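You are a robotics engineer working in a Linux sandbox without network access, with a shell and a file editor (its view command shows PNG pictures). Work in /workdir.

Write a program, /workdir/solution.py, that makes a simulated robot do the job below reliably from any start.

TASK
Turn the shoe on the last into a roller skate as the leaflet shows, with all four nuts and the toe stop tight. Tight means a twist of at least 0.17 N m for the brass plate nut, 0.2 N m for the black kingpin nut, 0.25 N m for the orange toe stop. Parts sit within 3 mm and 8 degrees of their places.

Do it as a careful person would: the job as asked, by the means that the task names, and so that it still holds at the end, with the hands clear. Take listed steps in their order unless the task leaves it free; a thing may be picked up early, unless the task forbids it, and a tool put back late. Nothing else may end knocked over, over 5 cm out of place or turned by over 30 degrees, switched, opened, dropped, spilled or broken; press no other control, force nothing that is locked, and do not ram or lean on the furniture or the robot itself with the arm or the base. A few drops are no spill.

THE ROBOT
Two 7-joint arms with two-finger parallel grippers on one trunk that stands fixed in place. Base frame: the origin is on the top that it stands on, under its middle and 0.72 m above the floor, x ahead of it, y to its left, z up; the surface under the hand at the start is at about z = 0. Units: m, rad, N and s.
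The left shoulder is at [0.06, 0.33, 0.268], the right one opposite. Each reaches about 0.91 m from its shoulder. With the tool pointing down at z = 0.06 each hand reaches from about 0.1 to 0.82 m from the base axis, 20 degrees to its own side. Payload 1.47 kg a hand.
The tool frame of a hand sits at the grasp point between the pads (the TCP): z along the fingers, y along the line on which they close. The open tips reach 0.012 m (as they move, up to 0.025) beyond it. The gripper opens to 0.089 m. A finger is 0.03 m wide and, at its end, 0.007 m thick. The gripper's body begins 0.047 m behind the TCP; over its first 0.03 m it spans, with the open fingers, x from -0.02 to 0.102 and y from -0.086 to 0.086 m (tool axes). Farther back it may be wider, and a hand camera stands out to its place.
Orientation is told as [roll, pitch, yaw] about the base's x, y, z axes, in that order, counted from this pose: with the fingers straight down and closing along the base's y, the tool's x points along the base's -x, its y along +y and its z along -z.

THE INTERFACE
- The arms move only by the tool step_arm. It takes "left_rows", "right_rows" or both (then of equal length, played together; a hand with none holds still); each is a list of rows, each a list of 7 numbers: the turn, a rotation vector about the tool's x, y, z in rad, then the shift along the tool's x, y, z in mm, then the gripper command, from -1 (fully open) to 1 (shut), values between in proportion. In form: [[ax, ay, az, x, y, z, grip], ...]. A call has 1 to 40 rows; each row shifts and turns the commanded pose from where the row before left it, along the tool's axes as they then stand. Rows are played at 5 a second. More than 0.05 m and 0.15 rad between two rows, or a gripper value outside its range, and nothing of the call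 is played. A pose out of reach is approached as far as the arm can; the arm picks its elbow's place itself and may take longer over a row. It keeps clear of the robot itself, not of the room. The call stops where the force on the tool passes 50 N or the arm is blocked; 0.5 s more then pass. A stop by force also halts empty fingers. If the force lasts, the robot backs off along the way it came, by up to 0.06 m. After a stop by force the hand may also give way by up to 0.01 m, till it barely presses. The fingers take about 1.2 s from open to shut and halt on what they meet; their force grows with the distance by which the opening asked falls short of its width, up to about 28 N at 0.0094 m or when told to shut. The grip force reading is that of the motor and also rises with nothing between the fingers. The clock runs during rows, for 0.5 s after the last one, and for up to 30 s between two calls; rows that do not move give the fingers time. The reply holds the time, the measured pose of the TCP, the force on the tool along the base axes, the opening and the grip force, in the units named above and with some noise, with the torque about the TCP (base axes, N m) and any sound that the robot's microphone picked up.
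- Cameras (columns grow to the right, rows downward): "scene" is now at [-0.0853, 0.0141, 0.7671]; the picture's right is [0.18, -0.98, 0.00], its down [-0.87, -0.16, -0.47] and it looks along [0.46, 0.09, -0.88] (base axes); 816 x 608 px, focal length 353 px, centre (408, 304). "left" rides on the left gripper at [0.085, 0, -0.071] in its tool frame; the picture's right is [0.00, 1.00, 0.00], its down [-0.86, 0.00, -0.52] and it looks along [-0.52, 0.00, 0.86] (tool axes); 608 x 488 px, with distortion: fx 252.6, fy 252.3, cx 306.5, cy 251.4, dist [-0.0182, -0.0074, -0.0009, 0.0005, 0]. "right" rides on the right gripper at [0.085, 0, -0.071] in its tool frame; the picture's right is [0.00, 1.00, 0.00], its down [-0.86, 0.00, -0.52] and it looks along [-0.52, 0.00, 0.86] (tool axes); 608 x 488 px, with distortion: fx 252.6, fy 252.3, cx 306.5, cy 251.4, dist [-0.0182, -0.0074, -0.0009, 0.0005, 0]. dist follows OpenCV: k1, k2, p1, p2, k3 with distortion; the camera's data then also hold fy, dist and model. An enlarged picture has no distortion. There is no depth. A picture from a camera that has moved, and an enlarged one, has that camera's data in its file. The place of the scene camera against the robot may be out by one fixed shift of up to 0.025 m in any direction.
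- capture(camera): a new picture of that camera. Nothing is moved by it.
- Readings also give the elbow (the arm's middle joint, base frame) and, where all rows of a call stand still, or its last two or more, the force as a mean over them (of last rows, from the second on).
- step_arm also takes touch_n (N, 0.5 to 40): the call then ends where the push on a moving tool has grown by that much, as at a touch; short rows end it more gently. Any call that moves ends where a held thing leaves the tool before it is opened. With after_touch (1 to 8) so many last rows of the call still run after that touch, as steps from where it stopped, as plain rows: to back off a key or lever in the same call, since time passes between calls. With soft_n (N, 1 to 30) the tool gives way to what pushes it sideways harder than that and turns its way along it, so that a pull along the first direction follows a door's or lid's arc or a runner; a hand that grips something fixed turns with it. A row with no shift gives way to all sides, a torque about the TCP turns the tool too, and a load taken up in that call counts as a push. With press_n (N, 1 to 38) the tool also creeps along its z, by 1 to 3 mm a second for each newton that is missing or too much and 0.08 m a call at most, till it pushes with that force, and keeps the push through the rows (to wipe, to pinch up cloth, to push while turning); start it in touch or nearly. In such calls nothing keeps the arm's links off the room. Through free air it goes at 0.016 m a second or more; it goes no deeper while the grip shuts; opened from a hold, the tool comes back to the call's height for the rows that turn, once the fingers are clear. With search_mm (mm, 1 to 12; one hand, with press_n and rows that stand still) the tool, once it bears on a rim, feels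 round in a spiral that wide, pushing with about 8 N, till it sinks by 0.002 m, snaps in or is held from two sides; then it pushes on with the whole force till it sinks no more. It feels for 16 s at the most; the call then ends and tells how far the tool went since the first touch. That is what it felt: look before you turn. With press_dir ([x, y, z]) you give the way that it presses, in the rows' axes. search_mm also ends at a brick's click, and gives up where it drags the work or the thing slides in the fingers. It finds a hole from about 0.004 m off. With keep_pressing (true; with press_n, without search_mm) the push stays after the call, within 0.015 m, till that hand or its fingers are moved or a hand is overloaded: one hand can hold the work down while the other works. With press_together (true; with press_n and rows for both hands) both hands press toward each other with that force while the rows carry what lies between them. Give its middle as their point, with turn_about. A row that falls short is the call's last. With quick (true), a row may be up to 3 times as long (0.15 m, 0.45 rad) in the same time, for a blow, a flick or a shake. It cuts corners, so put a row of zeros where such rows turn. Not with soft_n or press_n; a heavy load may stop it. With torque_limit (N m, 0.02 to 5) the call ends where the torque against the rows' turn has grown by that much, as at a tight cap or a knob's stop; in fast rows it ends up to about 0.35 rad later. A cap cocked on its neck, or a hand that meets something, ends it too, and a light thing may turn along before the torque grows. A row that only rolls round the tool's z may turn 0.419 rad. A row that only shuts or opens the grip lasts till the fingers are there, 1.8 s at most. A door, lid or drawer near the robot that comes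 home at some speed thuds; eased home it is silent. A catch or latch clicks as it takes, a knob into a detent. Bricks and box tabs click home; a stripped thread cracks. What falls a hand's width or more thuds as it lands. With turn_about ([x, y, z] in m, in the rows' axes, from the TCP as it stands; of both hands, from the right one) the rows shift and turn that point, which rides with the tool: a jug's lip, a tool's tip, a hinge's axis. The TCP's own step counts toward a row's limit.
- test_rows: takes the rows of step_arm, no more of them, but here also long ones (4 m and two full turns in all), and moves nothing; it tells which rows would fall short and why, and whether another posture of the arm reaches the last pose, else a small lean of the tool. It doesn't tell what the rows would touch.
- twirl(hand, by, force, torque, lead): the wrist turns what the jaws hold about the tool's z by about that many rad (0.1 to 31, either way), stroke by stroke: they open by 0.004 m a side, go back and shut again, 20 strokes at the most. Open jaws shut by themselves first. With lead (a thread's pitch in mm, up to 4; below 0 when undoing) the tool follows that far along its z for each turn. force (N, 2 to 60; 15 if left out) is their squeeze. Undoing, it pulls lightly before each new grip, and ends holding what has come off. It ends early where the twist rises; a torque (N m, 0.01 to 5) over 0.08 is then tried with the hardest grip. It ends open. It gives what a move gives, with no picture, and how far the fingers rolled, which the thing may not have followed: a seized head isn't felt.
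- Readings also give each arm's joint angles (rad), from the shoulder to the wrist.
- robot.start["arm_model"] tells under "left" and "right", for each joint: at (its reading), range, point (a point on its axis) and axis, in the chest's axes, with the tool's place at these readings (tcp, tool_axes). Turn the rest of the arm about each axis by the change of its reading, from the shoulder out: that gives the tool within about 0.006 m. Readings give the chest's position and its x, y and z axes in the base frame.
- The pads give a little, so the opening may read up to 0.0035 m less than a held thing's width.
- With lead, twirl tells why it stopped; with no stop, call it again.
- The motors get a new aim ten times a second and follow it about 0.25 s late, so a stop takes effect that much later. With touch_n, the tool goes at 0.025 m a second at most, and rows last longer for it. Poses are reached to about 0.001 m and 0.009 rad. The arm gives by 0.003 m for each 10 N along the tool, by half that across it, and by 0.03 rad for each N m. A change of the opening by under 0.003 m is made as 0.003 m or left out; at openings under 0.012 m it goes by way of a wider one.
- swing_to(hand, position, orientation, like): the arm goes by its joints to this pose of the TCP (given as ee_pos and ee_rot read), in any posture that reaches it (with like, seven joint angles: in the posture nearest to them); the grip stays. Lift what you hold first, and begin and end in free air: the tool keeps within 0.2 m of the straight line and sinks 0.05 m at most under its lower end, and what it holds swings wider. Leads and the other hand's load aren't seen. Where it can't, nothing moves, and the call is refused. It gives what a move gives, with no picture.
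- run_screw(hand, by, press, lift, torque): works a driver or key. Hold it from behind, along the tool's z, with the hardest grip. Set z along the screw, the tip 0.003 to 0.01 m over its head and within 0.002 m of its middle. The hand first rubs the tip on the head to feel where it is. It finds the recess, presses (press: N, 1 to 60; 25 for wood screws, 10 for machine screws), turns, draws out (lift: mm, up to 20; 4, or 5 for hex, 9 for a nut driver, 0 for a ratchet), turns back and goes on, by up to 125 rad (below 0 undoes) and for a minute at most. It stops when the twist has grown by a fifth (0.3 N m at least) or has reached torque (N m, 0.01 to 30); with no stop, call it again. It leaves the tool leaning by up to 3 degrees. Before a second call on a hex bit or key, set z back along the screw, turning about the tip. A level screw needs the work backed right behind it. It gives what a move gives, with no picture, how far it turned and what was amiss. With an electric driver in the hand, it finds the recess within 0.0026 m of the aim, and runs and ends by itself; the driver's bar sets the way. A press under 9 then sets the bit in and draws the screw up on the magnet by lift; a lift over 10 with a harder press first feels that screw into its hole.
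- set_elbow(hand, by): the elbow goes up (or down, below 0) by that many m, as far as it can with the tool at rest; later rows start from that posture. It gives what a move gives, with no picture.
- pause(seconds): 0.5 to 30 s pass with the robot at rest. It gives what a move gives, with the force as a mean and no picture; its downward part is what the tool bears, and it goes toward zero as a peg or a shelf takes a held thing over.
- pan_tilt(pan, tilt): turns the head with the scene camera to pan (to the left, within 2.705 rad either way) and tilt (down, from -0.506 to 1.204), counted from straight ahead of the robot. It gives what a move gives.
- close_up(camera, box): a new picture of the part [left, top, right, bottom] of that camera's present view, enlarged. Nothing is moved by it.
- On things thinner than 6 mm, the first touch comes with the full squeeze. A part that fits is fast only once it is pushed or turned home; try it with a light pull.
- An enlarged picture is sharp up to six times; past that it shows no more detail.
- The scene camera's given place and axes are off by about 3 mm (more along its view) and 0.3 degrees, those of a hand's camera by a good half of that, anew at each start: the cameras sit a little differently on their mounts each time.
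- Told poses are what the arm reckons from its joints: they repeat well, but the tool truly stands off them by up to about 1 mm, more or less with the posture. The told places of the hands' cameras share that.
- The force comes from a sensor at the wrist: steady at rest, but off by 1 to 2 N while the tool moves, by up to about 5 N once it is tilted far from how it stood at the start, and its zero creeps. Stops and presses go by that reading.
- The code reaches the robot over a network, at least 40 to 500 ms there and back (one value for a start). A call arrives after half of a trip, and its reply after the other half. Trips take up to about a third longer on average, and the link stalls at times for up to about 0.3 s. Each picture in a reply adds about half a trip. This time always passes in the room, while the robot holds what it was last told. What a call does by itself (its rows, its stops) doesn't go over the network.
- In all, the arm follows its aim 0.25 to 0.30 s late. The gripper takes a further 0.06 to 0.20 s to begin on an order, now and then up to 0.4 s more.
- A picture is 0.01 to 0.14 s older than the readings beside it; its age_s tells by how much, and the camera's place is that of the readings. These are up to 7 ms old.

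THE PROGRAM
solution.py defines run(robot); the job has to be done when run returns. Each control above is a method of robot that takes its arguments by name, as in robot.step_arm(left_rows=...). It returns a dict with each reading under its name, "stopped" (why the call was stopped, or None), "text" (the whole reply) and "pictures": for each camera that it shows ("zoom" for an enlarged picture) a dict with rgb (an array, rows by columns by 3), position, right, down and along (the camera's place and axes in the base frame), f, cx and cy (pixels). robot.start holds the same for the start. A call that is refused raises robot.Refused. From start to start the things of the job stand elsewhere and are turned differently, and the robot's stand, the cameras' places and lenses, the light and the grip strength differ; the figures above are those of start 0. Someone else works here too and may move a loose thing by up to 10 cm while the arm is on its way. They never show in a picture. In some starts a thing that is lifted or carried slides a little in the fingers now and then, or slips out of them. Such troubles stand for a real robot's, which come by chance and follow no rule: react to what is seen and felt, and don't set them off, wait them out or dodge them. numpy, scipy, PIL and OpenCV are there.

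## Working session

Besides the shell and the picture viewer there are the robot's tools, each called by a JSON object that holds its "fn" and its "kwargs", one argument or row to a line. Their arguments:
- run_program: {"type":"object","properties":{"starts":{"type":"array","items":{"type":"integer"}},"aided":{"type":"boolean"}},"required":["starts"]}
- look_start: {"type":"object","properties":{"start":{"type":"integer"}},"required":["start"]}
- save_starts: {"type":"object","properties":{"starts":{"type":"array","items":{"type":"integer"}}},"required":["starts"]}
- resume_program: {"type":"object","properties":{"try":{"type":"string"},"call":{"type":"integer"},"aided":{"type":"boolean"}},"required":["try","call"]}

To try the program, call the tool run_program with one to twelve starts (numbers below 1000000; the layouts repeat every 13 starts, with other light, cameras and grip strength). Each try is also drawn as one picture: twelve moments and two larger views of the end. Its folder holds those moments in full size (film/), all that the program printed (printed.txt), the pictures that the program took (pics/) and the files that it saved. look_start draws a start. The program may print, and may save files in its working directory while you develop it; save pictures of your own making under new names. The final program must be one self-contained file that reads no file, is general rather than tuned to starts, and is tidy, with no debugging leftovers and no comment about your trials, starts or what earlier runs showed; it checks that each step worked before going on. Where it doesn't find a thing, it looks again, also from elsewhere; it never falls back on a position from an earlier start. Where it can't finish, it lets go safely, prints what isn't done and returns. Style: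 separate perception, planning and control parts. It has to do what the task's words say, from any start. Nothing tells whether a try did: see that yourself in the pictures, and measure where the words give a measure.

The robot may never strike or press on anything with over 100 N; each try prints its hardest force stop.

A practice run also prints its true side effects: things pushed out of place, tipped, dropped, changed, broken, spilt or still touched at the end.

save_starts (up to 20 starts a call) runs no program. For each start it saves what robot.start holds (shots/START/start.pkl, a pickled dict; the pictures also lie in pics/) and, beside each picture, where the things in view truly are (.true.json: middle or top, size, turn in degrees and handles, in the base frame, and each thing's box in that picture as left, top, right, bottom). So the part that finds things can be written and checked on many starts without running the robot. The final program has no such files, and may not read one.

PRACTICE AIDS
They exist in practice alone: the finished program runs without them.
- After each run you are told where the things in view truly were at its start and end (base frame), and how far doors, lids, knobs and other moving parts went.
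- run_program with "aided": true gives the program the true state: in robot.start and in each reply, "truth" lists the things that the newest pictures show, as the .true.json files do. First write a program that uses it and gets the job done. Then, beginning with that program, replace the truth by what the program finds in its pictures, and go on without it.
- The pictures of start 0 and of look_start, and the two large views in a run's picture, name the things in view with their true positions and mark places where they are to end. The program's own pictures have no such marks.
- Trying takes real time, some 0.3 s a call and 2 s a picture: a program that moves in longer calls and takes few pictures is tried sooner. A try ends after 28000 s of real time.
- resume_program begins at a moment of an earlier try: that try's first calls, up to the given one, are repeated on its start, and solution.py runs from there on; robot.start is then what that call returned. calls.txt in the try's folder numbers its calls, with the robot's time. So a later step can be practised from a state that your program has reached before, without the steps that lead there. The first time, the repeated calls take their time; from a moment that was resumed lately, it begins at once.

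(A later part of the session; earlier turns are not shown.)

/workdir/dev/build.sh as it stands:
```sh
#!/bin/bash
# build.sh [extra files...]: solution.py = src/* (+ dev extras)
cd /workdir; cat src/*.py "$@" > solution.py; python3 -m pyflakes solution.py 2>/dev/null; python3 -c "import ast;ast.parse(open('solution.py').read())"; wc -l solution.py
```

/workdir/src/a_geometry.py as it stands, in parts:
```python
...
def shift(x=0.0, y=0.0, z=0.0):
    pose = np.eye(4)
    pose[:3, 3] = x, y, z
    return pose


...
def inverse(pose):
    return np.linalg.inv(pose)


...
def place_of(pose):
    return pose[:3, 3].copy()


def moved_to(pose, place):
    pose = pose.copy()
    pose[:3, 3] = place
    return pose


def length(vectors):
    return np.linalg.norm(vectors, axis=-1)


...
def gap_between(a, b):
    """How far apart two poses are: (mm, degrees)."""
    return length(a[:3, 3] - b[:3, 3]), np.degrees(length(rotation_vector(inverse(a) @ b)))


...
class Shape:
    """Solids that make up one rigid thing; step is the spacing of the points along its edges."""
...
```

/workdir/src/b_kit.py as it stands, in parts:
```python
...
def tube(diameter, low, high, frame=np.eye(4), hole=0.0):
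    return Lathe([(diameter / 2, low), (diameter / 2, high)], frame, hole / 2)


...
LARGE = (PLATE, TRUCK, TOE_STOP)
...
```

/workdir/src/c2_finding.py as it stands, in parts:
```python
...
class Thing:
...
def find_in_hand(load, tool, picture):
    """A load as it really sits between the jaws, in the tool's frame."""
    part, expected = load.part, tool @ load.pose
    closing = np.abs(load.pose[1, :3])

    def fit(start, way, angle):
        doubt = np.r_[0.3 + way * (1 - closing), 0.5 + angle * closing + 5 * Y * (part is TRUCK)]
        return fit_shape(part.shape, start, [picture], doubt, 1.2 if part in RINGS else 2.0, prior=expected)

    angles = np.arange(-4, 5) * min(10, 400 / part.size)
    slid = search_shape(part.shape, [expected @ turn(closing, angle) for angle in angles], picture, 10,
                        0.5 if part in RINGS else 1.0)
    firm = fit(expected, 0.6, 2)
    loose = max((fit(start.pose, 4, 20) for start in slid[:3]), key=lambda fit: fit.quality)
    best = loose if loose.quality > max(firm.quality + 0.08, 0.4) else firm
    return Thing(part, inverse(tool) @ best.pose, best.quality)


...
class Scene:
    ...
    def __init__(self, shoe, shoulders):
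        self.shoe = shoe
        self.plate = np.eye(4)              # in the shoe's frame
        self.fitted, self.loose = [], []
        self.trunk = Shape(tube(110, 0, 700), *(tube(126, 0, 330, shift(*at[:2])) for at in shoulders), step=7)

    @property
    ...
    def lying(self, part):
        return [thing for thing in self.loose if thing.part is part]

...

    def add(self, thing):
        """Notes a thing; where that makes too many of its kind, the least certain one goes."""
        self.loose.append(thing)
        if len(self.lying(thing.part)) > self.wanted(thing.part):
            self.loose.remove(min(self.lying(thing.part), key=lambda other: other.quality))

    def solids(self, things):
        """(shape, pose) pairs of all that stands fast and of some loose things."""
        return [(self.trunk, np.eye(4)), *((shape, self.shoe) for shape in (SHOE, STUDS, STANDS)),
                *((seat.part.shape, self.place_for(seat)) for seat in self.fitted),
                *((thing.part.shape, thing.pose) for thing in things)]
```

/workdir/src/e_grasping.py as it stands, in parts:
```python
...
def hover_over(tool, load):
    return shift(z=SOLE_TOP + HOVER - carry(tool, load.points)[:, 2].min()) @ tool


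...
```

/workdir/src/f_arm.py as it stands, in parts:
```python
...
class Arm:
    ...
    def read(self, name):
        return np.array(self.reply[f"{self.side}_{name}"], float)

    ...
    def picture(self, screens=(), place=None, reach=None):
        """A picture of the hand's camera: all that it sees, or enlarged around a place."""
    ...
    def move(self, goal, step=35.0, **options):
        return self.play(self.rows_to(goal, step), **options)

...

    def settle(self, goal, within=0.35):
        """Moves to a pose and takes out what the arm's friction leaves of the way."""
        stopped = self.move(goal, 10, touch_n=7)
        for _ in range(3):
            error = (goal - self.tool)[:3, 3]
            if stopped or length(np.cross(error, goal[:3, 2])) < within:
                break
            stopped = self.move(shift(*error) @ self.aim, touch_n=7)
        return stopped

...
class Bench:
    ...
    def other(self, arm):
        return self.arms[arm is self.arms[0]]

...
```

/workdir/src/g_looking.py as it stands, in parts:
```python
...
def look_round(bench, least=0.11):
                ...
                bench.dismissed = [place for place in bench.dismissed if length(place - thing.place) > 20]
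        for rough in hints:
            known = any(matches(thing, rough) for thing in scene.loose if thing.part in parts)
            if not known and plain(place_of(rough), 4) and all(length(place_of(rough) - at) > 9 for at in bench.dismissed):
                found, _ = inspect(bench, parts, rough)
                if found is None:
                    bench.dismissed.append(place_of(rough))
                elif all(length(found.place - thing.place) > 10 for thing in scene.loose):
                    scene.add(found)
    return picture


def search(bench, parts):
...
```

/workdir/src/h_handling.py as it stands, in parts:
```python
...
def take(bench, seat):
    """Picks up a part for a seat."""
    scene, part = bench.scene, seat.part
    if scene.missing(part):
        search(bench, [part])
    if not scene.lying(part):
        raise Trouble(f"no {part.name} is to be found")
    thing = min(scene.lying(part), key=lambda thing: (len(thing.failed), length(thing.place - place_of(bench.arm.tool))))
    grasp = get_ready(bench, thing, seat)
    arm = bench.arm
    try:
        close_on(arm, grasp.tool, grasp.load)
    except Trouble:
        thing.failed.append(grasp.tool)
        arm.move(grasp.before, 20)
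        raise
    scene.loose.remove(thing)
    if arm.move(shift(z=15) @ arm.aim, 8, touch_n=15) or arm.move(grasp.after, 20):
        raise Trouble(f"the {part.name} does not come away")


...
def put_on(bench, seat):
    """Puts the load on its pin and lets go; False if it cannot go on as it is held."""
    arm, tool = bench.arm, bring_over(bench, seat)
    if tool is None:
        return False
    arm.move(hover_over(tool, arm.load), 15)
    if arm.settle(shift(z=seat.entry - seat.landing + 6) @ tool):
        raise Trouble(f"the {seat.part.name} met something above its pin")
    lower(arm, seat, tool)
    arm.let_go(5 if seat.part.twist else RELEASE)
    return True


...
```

{"fn": "run_program", "kwargs": {
  "starts": [23,14],
  "aided": true
}}

```text
start 23: the program ran to its end; ended at 171 s after 112 calls; force stops 0; side effects: none; picture: runs/014_start23/film.png
truly, at the start (base frame, m): blue skate plate middle [0.412, 0.053, 0.049], turned 90.0 degrees; red truck cushion middle [0.44, 0.305, 0.017], turned 88.0 degrees; skate truck middle [0.193, -0.179, 0.035], turned -9.0 degrees; white truck cushion middle [0.221, 0.358, 0.017], turned 144.0 degrees; cushion retainer middle [0.287, 0.369, 0.021], turned 90.0 degrees; red truck cushion middle [0.39, 0.398, 0.017], turned -78.0 degrees; skate truck middle [0.389, -0.288, 0.035], turned -93.0 degrees; white truck cushion middle [0.201, 0.432, 0.017], turned -60.0 degrees; cushion retainer middle [0.287, 0.431, 0.021], turned 90.0 degrees; green toe spacer middle [0.305, -0.179, 0.016], turned 141.0 degrees; brass plate nut middle [0.463, 0.238, 0.017], turned 2.0 degrees; black kingpin nut middle [0.404, 0.463, 0.017], turned -151.0 degrees; brass plate nut middle [0.462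, 0.369, 0.017], turned 178.0 degrees; black kingpin nut middle [0.387, 0.283, 0.017], turned -166.0 degrees; orange toe stop middle [0.372, -0.122, 0.027], turned -170.0 degrees; skate shoe middle [0.267, 0.05, 0.09], turned 90.0 degrees
truly, at the end (base frame, m): blue skate plate middle [0.267, 0.058, 0.179], turned 90.0 degrees; red truck cushion middle [0.44, 0.305, 0.017], turned 88.0 degrees; skate truck middle [0.193, -0.179, 0.035], turned -9.0 degrees; white truck cushion middle [0.221, 0.358, 0.017], turned 144.0 degrees; cushion retainer middle [0.287, 0.369, 0.021], turned 90.0 degrees; red truck cushion middle [0.39, 0.398, 0.017], turned -78.0 degrees; skate truck middle [0.389, -0.288, 0.035], turned -93.0 degrees; white truck cushion middle [0.201, 0.432, 0.017], turned -60.0 degrees; cushion retainer middle [0.287, 0.431, 0.021], turned 90.0 degrees; green toe spacer middle [0.305, -0.179, 0.016], turned 141.0 degrees; brass plate nut middle [0.463, 0.238, 0.017], turned 2.0 degrees; black kingpin nut middle [0.404, 0.463, 0.017], turned -151.0 degrees; brass plate nut middle [0.462, 0.369, 0.017], turned 178.0 degrees; black kingpin nut middle [0.387, 0.283, 0.017], turned -166.0 degrees; orange toe stop middle [0.372, -0.122, 0.027], turned -170.0 degrees
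end 170.7 cpu 36

start 14: the program ran to its end; ended at 165 s after 102 calls; force stops 0; side effects: none; picture: runs/014_start14/film.png
truly, at the start (base frame, m): blue skate plate middle [0.412, 0.053, 0.049], turned 90.0 degrees; red truck cushion middle [0.332, 0.435, 0.017], turned -45.0 degrees; skate truck middle [0.201, -0.2, 0.035], turned 10.0 degrees; white truck cushion middle [0.474, 0.014, 0.012], turned -125.0 degrees; cushion retainer middle [0.287, 0.369, 0.021], turned 90.0 degrees; red truck cushion middle [0.477, 0.36, 0.011], turned 82.0 degrees; skate truck middle [0.269, -0.357, 0.038], turned -65.0 degrees; white truck cushion middle [0.181, 0.292, 0.017], turned 139.0 degrees; cushion retainer middle [0.287, 0.431, 0.021], turned 90.0 degrees; green toe spacer middle [0.455, -0.201, 0.016], turned 135.0 degrees; brass plate nut middle [0.36, 0.18, 0.017], turned -64.0 degrees; black kingpin nut middle [0.474, 0.238, 0.013], turned 90.0 degrees; brass plate nut middle [0.364, 0.297, 0.017], turned -96.0 degrees; black kingpin nut middle [0.18, 0.238, 0.017], turned -19.0 degrees; orange toe stop middle [0.388, -0.34, 0.027], turned -66.0 degrees; skate shoe middle [0.267, 0.05, 0.09], turned 90.0 degrees
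truly, at the end (base frame, m): blue skate plate middle [0.267, 0.058, 0.179], turned 90.0 degrees; red truck cushion middle [0.332, 0.435, 0.017], turned -45.0 degrees; skate truck middle [0.201, -0.2, 0.035], turned 10.0 degrees; white truck cushion middle [0.474, 0.014, 0.012], turned -125.0 degrees; cushion retainer middle [0.287, 0.369, 0.021], turned 90.0 degrees; red truck cushion middle [0.477, 0.36, 0.011], turned 82.0 degrees; skate truck middle [0.269, -0.357, 0.038], turned -65.0 degrees; white truck cushion middle [0.181, 0.292, 0.017], turned 139.0 degrees; cushion retainer middle [0.287, 0.431, 0.021], turned 90.0 degrees; green toe spacer middle [0.455, -0.201, 0.016], turned 135.0 degrees; brass plate nut middle [0.36, 0.18, 0.017], turned -64.0 degrees; black kingpin nut middle [0.474, 0.238, 0.013], turned 90.0 degrees; brass plate nut middle [0.364, 0.297, 0.017], turned -96.0 degrees; black kingpin nut middle [0.18, 0.238, 0.017], turned -19.0 degrees; orange toe stop middle [0.388, -0.34, 0.027], turned -66.0 degrees
end 164.5 cpu 32
```

```bash
cd /workdir; cut -c1-190 runs/014_start14/log.txt | grep -v "close_up"
```

```text
[0 0] find_sole [268.8  37.1 151. ] 90.3 q 0.65 cpu 0.3
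[1 4]   . swing l 0  [231.1 575.7 319.6] [  -0.   -0. -125.] F [ 0.2 -0.1  0. ] Tz 0.0 w 88.8 j7 0.01 
[2 7]   . swing r 0  [292.   27.9 320.1] [  0.   0. -20.] F [0.3 0.3 0.1] Tz 0.0 w 88.8 j7 -1.8 
[3 7]   . capture 
[3 7] find_sole [263.8  35.6 151. ] 90.2 q 0.63 cpu 0.2
[4 9]   . swing r 0  [263.8  35.  225.9] [ 0. -0.  0.] F [0.2 0.  0. ] Tz 0.0 w 88.8 j7 -2.09 
[5 9] find_studs [265.4  35.  152.9] 90.1 q 0.69 cpu 0.1
[6 13]   . swing r 0  [264.   35.  225.7] [  0.  -0. -90.] F [ 0.5  0.3 -0.1] Tz 0.0 w 88.8 j7 -0.52 
[7 13] find_studs [268.3  36.1 152.7] 90.1 q 0.78 cpu 0.1
[8 16]   . swing r 0  [263.8  35.  226.3] [   0.   -0. -180.] F [ 0.4  0.1 -0.2] Tz 0.01 w 88.8 j7 1.05 
[9 16] find_studs [268.9  33.4 152.8] 90.0 q 0.73 cpu 0.1
[10 20]   . swing r 0  [263.5  35.6 226.1] [ 0. -0. 90.] F [ 0.4 -0.1 -0.1] Tz -0.01 w 88.8 j7 2.61 
[11 20] find_studs [266.6  32.3 152.8] 90.0 q 0.70 cpu 0.1
[11 20] calibrate [267.3  34.2 151. ] 90.06 cam [-1.8 -0.9  1.8] dis 0.19 cpu 0.0
[12 23]   . step_ r 1  [263.6  35.5 226.1] [ 0. -0. 90.] F [ 0.3 -0.2 -0.1] Tz 0.0 w 36.5 j7 2.61 
[13 27]   . swing r 0  [ 231.8 -575.8  320. ] [  0.   0. 125.] F [ 0.4  0.3 -0.1] Tz -0.01 w 36.5 j7 0.01 
[14 30]   . swing l 0  [286.   50.4 320. ] [-0. -0. 40.] F [ 0.2  0.1 -0.2] Tz 0.01 w 88.8 j7 -1.56 
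[15 30]   . capture 
[15 30] find_sole [264.3  34.7 151. ] 89.6 q 0.53 cpu 0.2
[16 33]   . swing l 0  [267.7  34.1 225.8] [-0.  0.  0.] F [ 0.2  0.  -0.1] Tz 0.0 w 88.8 j7 -2.19 
[17 33] find_studs [267.   34.5 150.7] 89.9 q 0.69 cpu 0.1
[18 36]   . swing l 0  [267.4  34.1 225.6] [ 0.  0. 90.] F [ 0.  -0.2 -0.1] Tz 0.01 w 88.8 j7 -0.62 
[19 36] find_studs [266.8  33.2 151.1] 89.9 q 0.63 cpu 0.1
[20 40]   . swing l 0  [267.4  34.  225.7] [  -0.    0. -180.] F [-0.2 -0.2 -0.2] Tz 0.01 w 88.8 j7 0.94 
[21 40] find_studs [268.3  33.5 151.1] 90.0 q 0.69 cpu 0.1
[22 43]   . swing l 0  [267.4  34.2 225.5] [  0.   0. -90.] F [ 0.1 -0.1 -0.1] Tz 0.0 w 88.8 j7 2.52 
[23 43] find_studs [268.1  34.8 151.1] 89.9 q 0.75 cpu 0.1
[23 43] calibrate [267.5  34.  151. ] 89.92 cam [-0.7 -0.6  0. ] dis 0.29 cpu 0.0
[24 46]   . step_ l 1  [267.4  34.3 225.4] [  0.   0. -90.] F [ 0.  -0.1 -0.1] Tz 0.01 w 35.9 j7 2.52 
[25 48]   . swing l 0  [332.  271.7 279. ] [   0.   -0. -100.] F [ 0.   0.  -0.3] Tz 0.0 w 35.9 j7 1.6 
[26 48]   . capture 
[27 48] identify 6 at [471.5 239.9  20. ] x1 -> black nut [475.  237.5  12.8] tilt 41 hd -1 q 0.75 ERR [ 1.  -0.5 -0.2] true tilt 41 yaw 90.0 cpu 0.2
[28 48] identify 6 at [473.5 359.9  20. ] x1 -> red cushion [477.8 359.4  11.3] tilt 31 hd -29 q 0.67 ERR [ 0.8 -0.6  0.3] true tilt 31 yaw 82.0 cpu 0.3
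[29 48] identify 6 at [183.5 239.9  20. ] x1 -> black nut [180.5 237.6  17.3] tilt 0 hd 0 q 0.89 ERR [ 0.5 -0.4  0.3] true tilt 0 yaw -19.0 cpu 0.2
[30 48] identify 6 at [415.5 105.9  20. ] x1 -> None cpu 0.6
[31 48] identify 6 at [331.5 431.9  20. ] x1 -> red cushion [332.7 434.5  17. ] tilt 0 hd 0 q 0.76 ERR [ 0.7 -0.5  0. ] true tilt 0 yaw -45.0 cpu 0.2
[32 48] identify 6 at [285.5 367.9  20. ] x1 -> retainer [287.5 368.6  21. ] tilt 0 hd 0 q 0.79 ERR [ 0.5 -0.4  0. ] true tilt 0 yaw 90.0 cpu 0.4
[33 48] identify 6 at [359.5 177.9  20. ] x1 -> None cpu 0.5
[34 48] identify 6 at [365.5 295.9  20. ] x1 -> brass nut [364.8 295.9  18.8] tilt 11 hd 0 q 0.88 ERR [ 0.8 -1.1  1.8] true tilt 0 yaw -96.0 cpu 0.2
[35 48] identify 6 at [181.5 291.9  20. ] x1 -> white cushion [181.8 291.7  17. ] tilt 0 hd 0 q 0.80 ERR [ 0.8 -0.3  0. ] true tilt 0 yaw 139.0 cpu 0.4
[36 48] identify 6 at [421.5  77.9  20. ] x1 -> None cpu 0.0
[37 48] identify 6 at [421.5 153.9  20. ] x1 -> None cpu 0.4
[38 48] identify 6 at [293.5 425.9  20. ] x1 -> retainer [287.8 430.6  21. ] tilt 0 hd 0 q 0.71 ERR [ 0.8 -0.4  0. ] true tilt 0 yaw 90.0 cpu 0.6
[39 63]   . swing l 0  [360.2 -52.8 278.9] [ -0.   0. 140.] F [ 0.2  0.  -0.4] Tz 0.01 w 35.9 j7 0.21 
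[40 63]   . capture 
[41 63] identify 1 at [411.5  31.9  20. ] x1 -> plate [412.2  30.2  21. ] tilt 0 hd 90 q 0.75 ERR [ 0.3 -0.3  0.5] true tilt 0 yaw 90.0 cpu 0.8
[42 63] identify 1 at [ 189.5 -206.1   20. ] x1 -> truck [ 205.2 -199.2   37.9] tilt 23 hd -170 q 0.67 ERR [-0.3 -0.   1. ] true tilt 23 yaw 10.0 cpu 0.4
[43 63] identify 6 at [ 319.5 -350.1   20. ] x1 -> brass nut [ 321.8 -348.2   21.8] tilt 35 hd 120 q 0.38 ERR [ -38.2 -528.2    4.8] true tilt 0 yaw -64.0 cpu 0.7
[44 63] identify 6 at [ 259.5 -348.1   20. ] x1 -> retainer [ 251.7 -351.    13.5] tilt 0 hd 0 q 0.69 ERR [ -35.3 -720.    -7.5] true tilt 0 yaw 90.0 cpu 0.7
[45 63] identify 6 at [ 319.5 -328.1   20. ] x1 -> None cpu 0.4
[46 63] identify 6 at [ 219.5 -220.1   20. ] x1 -> None cpu 0.4
[47 63] identify 6 at [473.5  11.9  20. ] x1 -> white cushion [474.4  14.1  11.8] tilt 43 hd 4 q 0.70 ERR [ 0.4  0.1 -0.2] true tilt 44 yaw -125.0 cpu 0.4
[48 63] identify 6 at [ 209.5 -178.1   20. ] x1 -> black nut [ 203.2 -175.1   23.3] tilt 90 hd -78 q 0.47 ERR [  23.2 -413.1    6.3] true tilt 0 yaw -19.0 cpu 0.2
[49 63] identify 6 at [ 295.5 -336.1   20. ] x1 -> None cpu 0.2
[50 63] identify 6 at [ 293.5 -370.1   20. ] x1 -> None cpu 0.2
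[51 77]   . swing l 0  [183.7 -22.2 278.8] [ 0. -0. 80.] F [ 0.1 -0.1 -0.2] Tz 0.0 w 35.9 j7 -0.53 
[52 77]   . capture 
[53 77] identify 6 at [ 449.5 -198.1   20. ] x1 -> green spacer [ 454.2 -200.5   16. ] tilt 0 hd 0 q 0.77 ERR [-0.8  0.5  0. ] true tilt 0 yaw 135.0 cpu 0.2
[54 77] identify 6 at [ 187.5 -132.1   20. ] x1 -> black nut [ 177.3 -131.8   23.3] tilt 90 hd -1 q 0.40 ERR [  -2.7 -369.8    6.3] true tilt 0 yaw -19.0 cpu 0.7
[55 84]   . swing l 0  [334.9 451.4 278.7] [  0.  -0. -60.] F [ 0.2 -0.3 -0.2] Tz 0.01 w 35.9 j7 1.67 
[56 84]   . capture 
[57 84] identify 6 at [113.5 369.9  20. ] x1 -> retainer [106.3 374.3  10.8] tilt 45 hd -151 q 0.47 ERR [-180.7    5.3  -10.2] true tilt 0 yaw 90.0 cpu 0.7
[58 84] identify 6 at [ 95.5 399.9  20. ] x1 -> None cpu 0.6
[59 92]   . swing l 0  [420.9  66.9 278.9] [ -0.  -0. 120.] F [ 0.1 -0.4 -0.1] Tz 0.0 w 35.9 j7 -0.42 
[60 92]   . capture 
[61 96]   . swing l 0  [421.6   8.2 278.8] [  0.  -0. 100.] F [0.2 0.  0. ] Tz -0.01 w 35.9 j7 -0.66 
[62 96]   . capture 
[63 96] identify 6 at [ 211.5 -180.1   20. ] x1 -> black nut [ 204.6 -176.6   23.3] tilt 90 hd 104 q 0.54 ERR [  24.6 -414.6    6.3] true tilt 0 yaw -19.0 cpu 0.3
[64 102]   . swing l 0  [232.8 575.5 319.7] [   0.    0. -125.] F [ 0.6 -0.1 -0.2] Tz 0.0 w 35.9 j7 0.0 
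[65 105]   . swing r 0  [ 421.9 -265.2  279. ] [  0.   0. -80.] F [ 0.2 -0.1 -0.1] Tz -0.01 w 36.5 j7 -1.57 
[66 105]   . capture 
[67 105] identify 1 at [ 255.3 -377.7   20. ] x1 -> truck [ 272.4 -361.1   37.5] tilt 6 hd 115 q 0.61 ERR [1.2 0.4 0. ] true tilt 6 yaw -65.0 cpu 0.6
[68 105] identify 1 at [ 387.3 -347.7   20. ] x1 -> toe stop [ 388.9 -340.    27. ] tilt 0 hd 0 q 0.79 ERR [0.9 0.  0. ] true tilt 0 yaw -66.0 cpu 0.3
[69 105] identify 6 at [ 211.3 -171.7   20. ] x1 -> None cpu 0.5
[70 105] identify 6 at [ 223.3 -149.7   20. ] x1 -> None cpu 0.7
[70 105] search 15 known; missing [] cpu 23.2
[71 112]   . swing r 0  [428.    2.6 159.6] [ -0.  -0. -60.] F [-0.1  0.2 -0.6] Tz -0.01 w 36.5 j7 -1.35 
[72 112]   . capture 
[73 112] identify 1 at [412.2  30.2  21. ] x1 -> plate [412.8  30.3  21.3] tilt 0 hd 90 q 0.85 ERR [ 0.7 -0.3  0.8] true tilt 0 yaw 90.0 cpu 0.9
[73 112] best_grasp R plate c 0.1 at [412.7  44.3  45.9] tilt 0 lean 0 held [-14.    0.   24.6] op 52 cpu 0.1
[74 117]   . step_ r 1  [428.6   2.4 160.5] [ -0.  -0. -60.] F [-0.1 -0.1 -0.3] Tz -0.01 w 52.4 j7 -1.35 
[75 119]   . swing r 0  [413.   44.3 145.9] [ -0.   0. -90.] F [0.3 0.  0. ] Tz -0.01 w 52.4 j7 -0.75 
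[76 119] identify 1 at [412.8  30.3  21.3] x2 -> plate [412.7  30.2  21.4] tilt 0 hd 90 q 0.82 ERR [ 0.7 -0.4  1. ] true tilt 0 yaw 90.0 cpu 1.1
[76 119] best_grasp R plate c 0.0 at [412.7  44.1  46.1] tilt 0 lean 0 held [-14.    0.   24.6] op 52 cpu 0.0
[78 122]   . step_ r 3  [413.1  44.1  90.7] [  0.   0. -90.] F [0.2 0.  0. ] Tz 0.0 w 52.4 j7 -0.75 
[79 124]   . step_ r 4 tou7 [412.5  44.1  60.1] [  0.   0. -90.] F [ 0.2  0.1 -0.2] Tz 0.01 w 52.4 j7 -0.74 
[80 126]   . step_ r 5 tou4 [412.6  43.9  45.8] [  0.   0. -90.] F [ 0.   0.  -0.3] Tz -0.01 w 52.4 j7 -0.74 
[81 128]   . step_ r 1  [412.3  43.8  45.7] [  0.   0. -90.] F [-0.8 -0.6  2.6] Tz -0.04 w 40.0 j7 -0.74 
[82 129]   . step_ r 2 tou15 [412.6  43.7  60.7] [  0.   0. -90.] F [ 0.   0.1 -2.4] Tz -0.01 w 40.0 j7 -0.74 
[83 131]   . step_ r 3  [412.   44.1 105.6] [  0.   0. -90.] F [-0.1  0.1 -2.6] Tz -0.01 w 40.0 j7 -0.74 
[84 133]   . swing r 0  [411.3  44.  319.6] [ -0.  -0. -90.] F [ 0.1  0.1 -2.9] Tz -0.01 w 40.0 j7 -0.74 
[85 134]   . swing r 0  [267.1  47.7 250. ] [ -0.   0. -90.] F [ 0.1  0.  -2.8] Tz -0.01 w 40.0 j7 -0.5 
[86 134] find_in_hand plate was [-13.7   0.   24.2] now [-14.    0.8  25. ] change [-0.3 -0.8 -0.8] [-0.1  0.  -0. ] q 0.73 ERR [-0.1 -0.8  0.5] true tilt 0 yaw 90.0 cpu 0.7
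[87 137]   . step_ r 1  [266.1  47.9 250.4] [ -0.   0. -90.] F [ 0.1 -0.2 -2.6] Tz -0.01 w 40.0 j7 -0.5 
[88 140]   . step_ r 6 tou7 [267.   48.1 200. ] [ -0.   0. -90.] F [ 0.2  0.1 -2.5] Tz 0.0 w 40.0 j7 -0.5 
[89 141]   . step_ r 1 tou7 [265.7  47.7 199.4] [ -0.   0. -90.] F [ 0.3  0.  -2.6] Tz 0.0 w 40.0 j7 -0.5 
[90 142]   . step_ r 1 tou7 [266.8  48.8 200.5] [ -0.   0. -90.] F [ 0.1 -0.3 -2.5] Tz -0.01 w 40.0 j7 -0.5 
[91 143]   . step_ r 1 tou7 [266.8  48.9 199.8] [ -0.   0. -90.] F [ 0.1 -0.4 -2.6] Tz 0.0 w 40.0 j7 -0.5 
[92 146]   . step_ r 9 tou4 [266.6  48.6 176.2] [ -0.   0. -90.] F [ 0.3 -0.2 -1.9] Tz -0.01 w 40.0 j7 -0.5 STOP 9 (right hand): touch; the 
[92 146] lower plate off [0.1 0.4 0.2] cpu 0.0
[93 147]   . step_ r 1  [266.   48.  176.3] [ -0.   0. -90.] F [-0.2 -0.3 -0.2] Tz -0.01 w 45.6 j7 -0.5 
[94 148]   . step_ r 2  [266.2  48.2 205.6] [ -0.   0. -90.] F [ 0.2 -0.1 -0.4] Tz -0.01 w 45.6 j7 -0.51 
[95 148] find_on_pin plate [ 0.4  0.  -0.2] [-0.  -0.2 -0.2] q 0.85 ERR [ 0.3 -1.   0.4] true tilt 0 yaw 90.0 cpu 0.8
[96 151]   . swing r 0  [265.2  47.9 320.5] [  0.   0. -89.] F [-0.1  0.2  0.1] Tz -0.03 w 45.6 j7 -0.52 
[97 154]   . swing r 0  [267.2  56.5 251.2] [ 0. -0.  0.] F [ 0.1 -0.2 -0.2] Tz 0.0 w 45.6 j7 -2.06 
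[98 154]   . capture 
[99 159]   . swing r 0  [267.5  56.  250.7] [  0.   0. 180.] F [ 0.4  0.1 -0.4] Tz -0.01 w 45.6 j7 1.07 
[100 159]   . capture 
[100 159] measure_plate [ 0.7 -0.2  0. ] -0.27 cpu 0.4
[100 159] ## plate: done
[101 161]   . step_ r 1  [267.2  55.9 261.1] [  0.   0. 180.] F [ 0.1 -0.2 -0.4] Tz -0.02 w 45.6 j7 1.07 
[102 164]   . swing r 0  [ 231.5 -576.3  320. ] [  0.   0. 125.] F [ 0.2  0.  -0.8] Tz 0.0 w 45.6 j7 0.0 
```

```bash
cd /workdir; python3 - <<'E'
p='src/c2_finding.py'; s=open(p).read()
a=s.index('    def add(self, thing):'); b=s.index('    def solids(self, things)')
s=s[:a]+'''    def add(self, thing):
        """Notes a thing, and forgets the rings that were only a hub or a cup of a large part."""
        self.loose.append(thing)
        large = [other.points for other in self.loose if other.part in LARGE]
        self.loose = [other for other in self.loose if other.part in LARGE
                      or all(length(points - other.place)[:].min() > 0.75 * other.part.width / 2 or
                             length((points - other.place)[:, :2]).min() > 3 for points in large)]

'''+s[b:]
s=s.replace('''        self.loose = [other for other in self.loose if other.part in LARGE
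                      or all(length(points - other.place)[:].min() > 0.75 * other.part.width / 2 or
                             length((points - other.place)[:, :2]).min() > 3 for points in large)]
''','''        self.loose = [other for other in self.loose if other.part in LARGE
                      or all(length((points - other.place)[:, :2]).min() > 5 for points in large)]
''')
s=s.replace('''        self.trunk = Shape(tube(110, 0, 700), *(tube(126, 0, 330, shift(*at[:2])) for at in shoulders), step=7)
''','''        self.trunk = Shape(tube(110, 0, 700), *(tube(diameter, 0, height, shift(*at[:2])) for at in shoulders
                                                for diameter, height in ((126, 330), (160, 26))), step=7)
''')
s=s.replace('''    return Thing(part, inverse(tool) @ best.pose, best.quality)
''','''    pose = inverse(tool) @ best.pose
    return Thing(part, moved_to(pose, place_of(pose) * (1, 0, 1)), best.quality)
''')
open(p,'w').write(s)
p='src/g_looking.py'; s=open(p).read()
s=s.replace('''                    scene.add(found)
    return picture
''','''                    scene.add(found)
    picture.screens = fixed
    return picture
''')
open(p,'w').write(s)
p='src/f_arm.py'; s=open(p).read()
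s=s.replace("def settle(self, goal, within=0.35):","def settle(self, goal, within=0.7):").replace("stopped = self.move(shift(*error) @ self.aim, touch_n=7)","stopped = self.move(shift(*(0.7 * error)) @ self.aim, touch_n=7)")
open(p,'w').write(s)
p='src/h_handling.py'; s=open(p).read()
s=s.replace('''    thing = min(scene.lying(part), key=lambda thing: (len(thing.failed), length(thing.place - place_of(bench.arm.tool))))
''','''    thing = min(scene.lying(part), key=lambda thing: (len(thing.failed), -thing.quality))
''')
s=s.replace('''    arm.move(hover_over(tool, arm.load), 15)
    if arm.settle(shift(z=seat.entry - seat.landing + 6) @ tool):''','''    above = shift(z=seat.entry - seat.landing + 6) @ tool
    if sum(gap_between(arm.aim, hover_over(tool, arm.load))) > 6:
        arm.move(hover_over(tool, arm.load), 15)
    if arm.settle(above):''')
open(p,'w').write(s)
E
grep -n "mast\|trunk" src/*.py | head; dev/build.sh dev/debug.py
```

```text
src/c2_finding.py:225:        self.trunk = Shape(tube(110, 0, 700), *(tube(diameter, 0, height, shift(*at[:2])) for at in shoulders
src/c2_finding.py:253:        return [(self.trunk, np.eye(4)), *((shape, self.shoe) for shape in (SHOE, STUDS, STANDS)),
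src/g_looking.py:128:        unseen = unseen[~SHOE.holds(carry(inverse(scene.shoe), unseen)) & ~scene.trunk.holds(unseen)]
1911 solution.py
```

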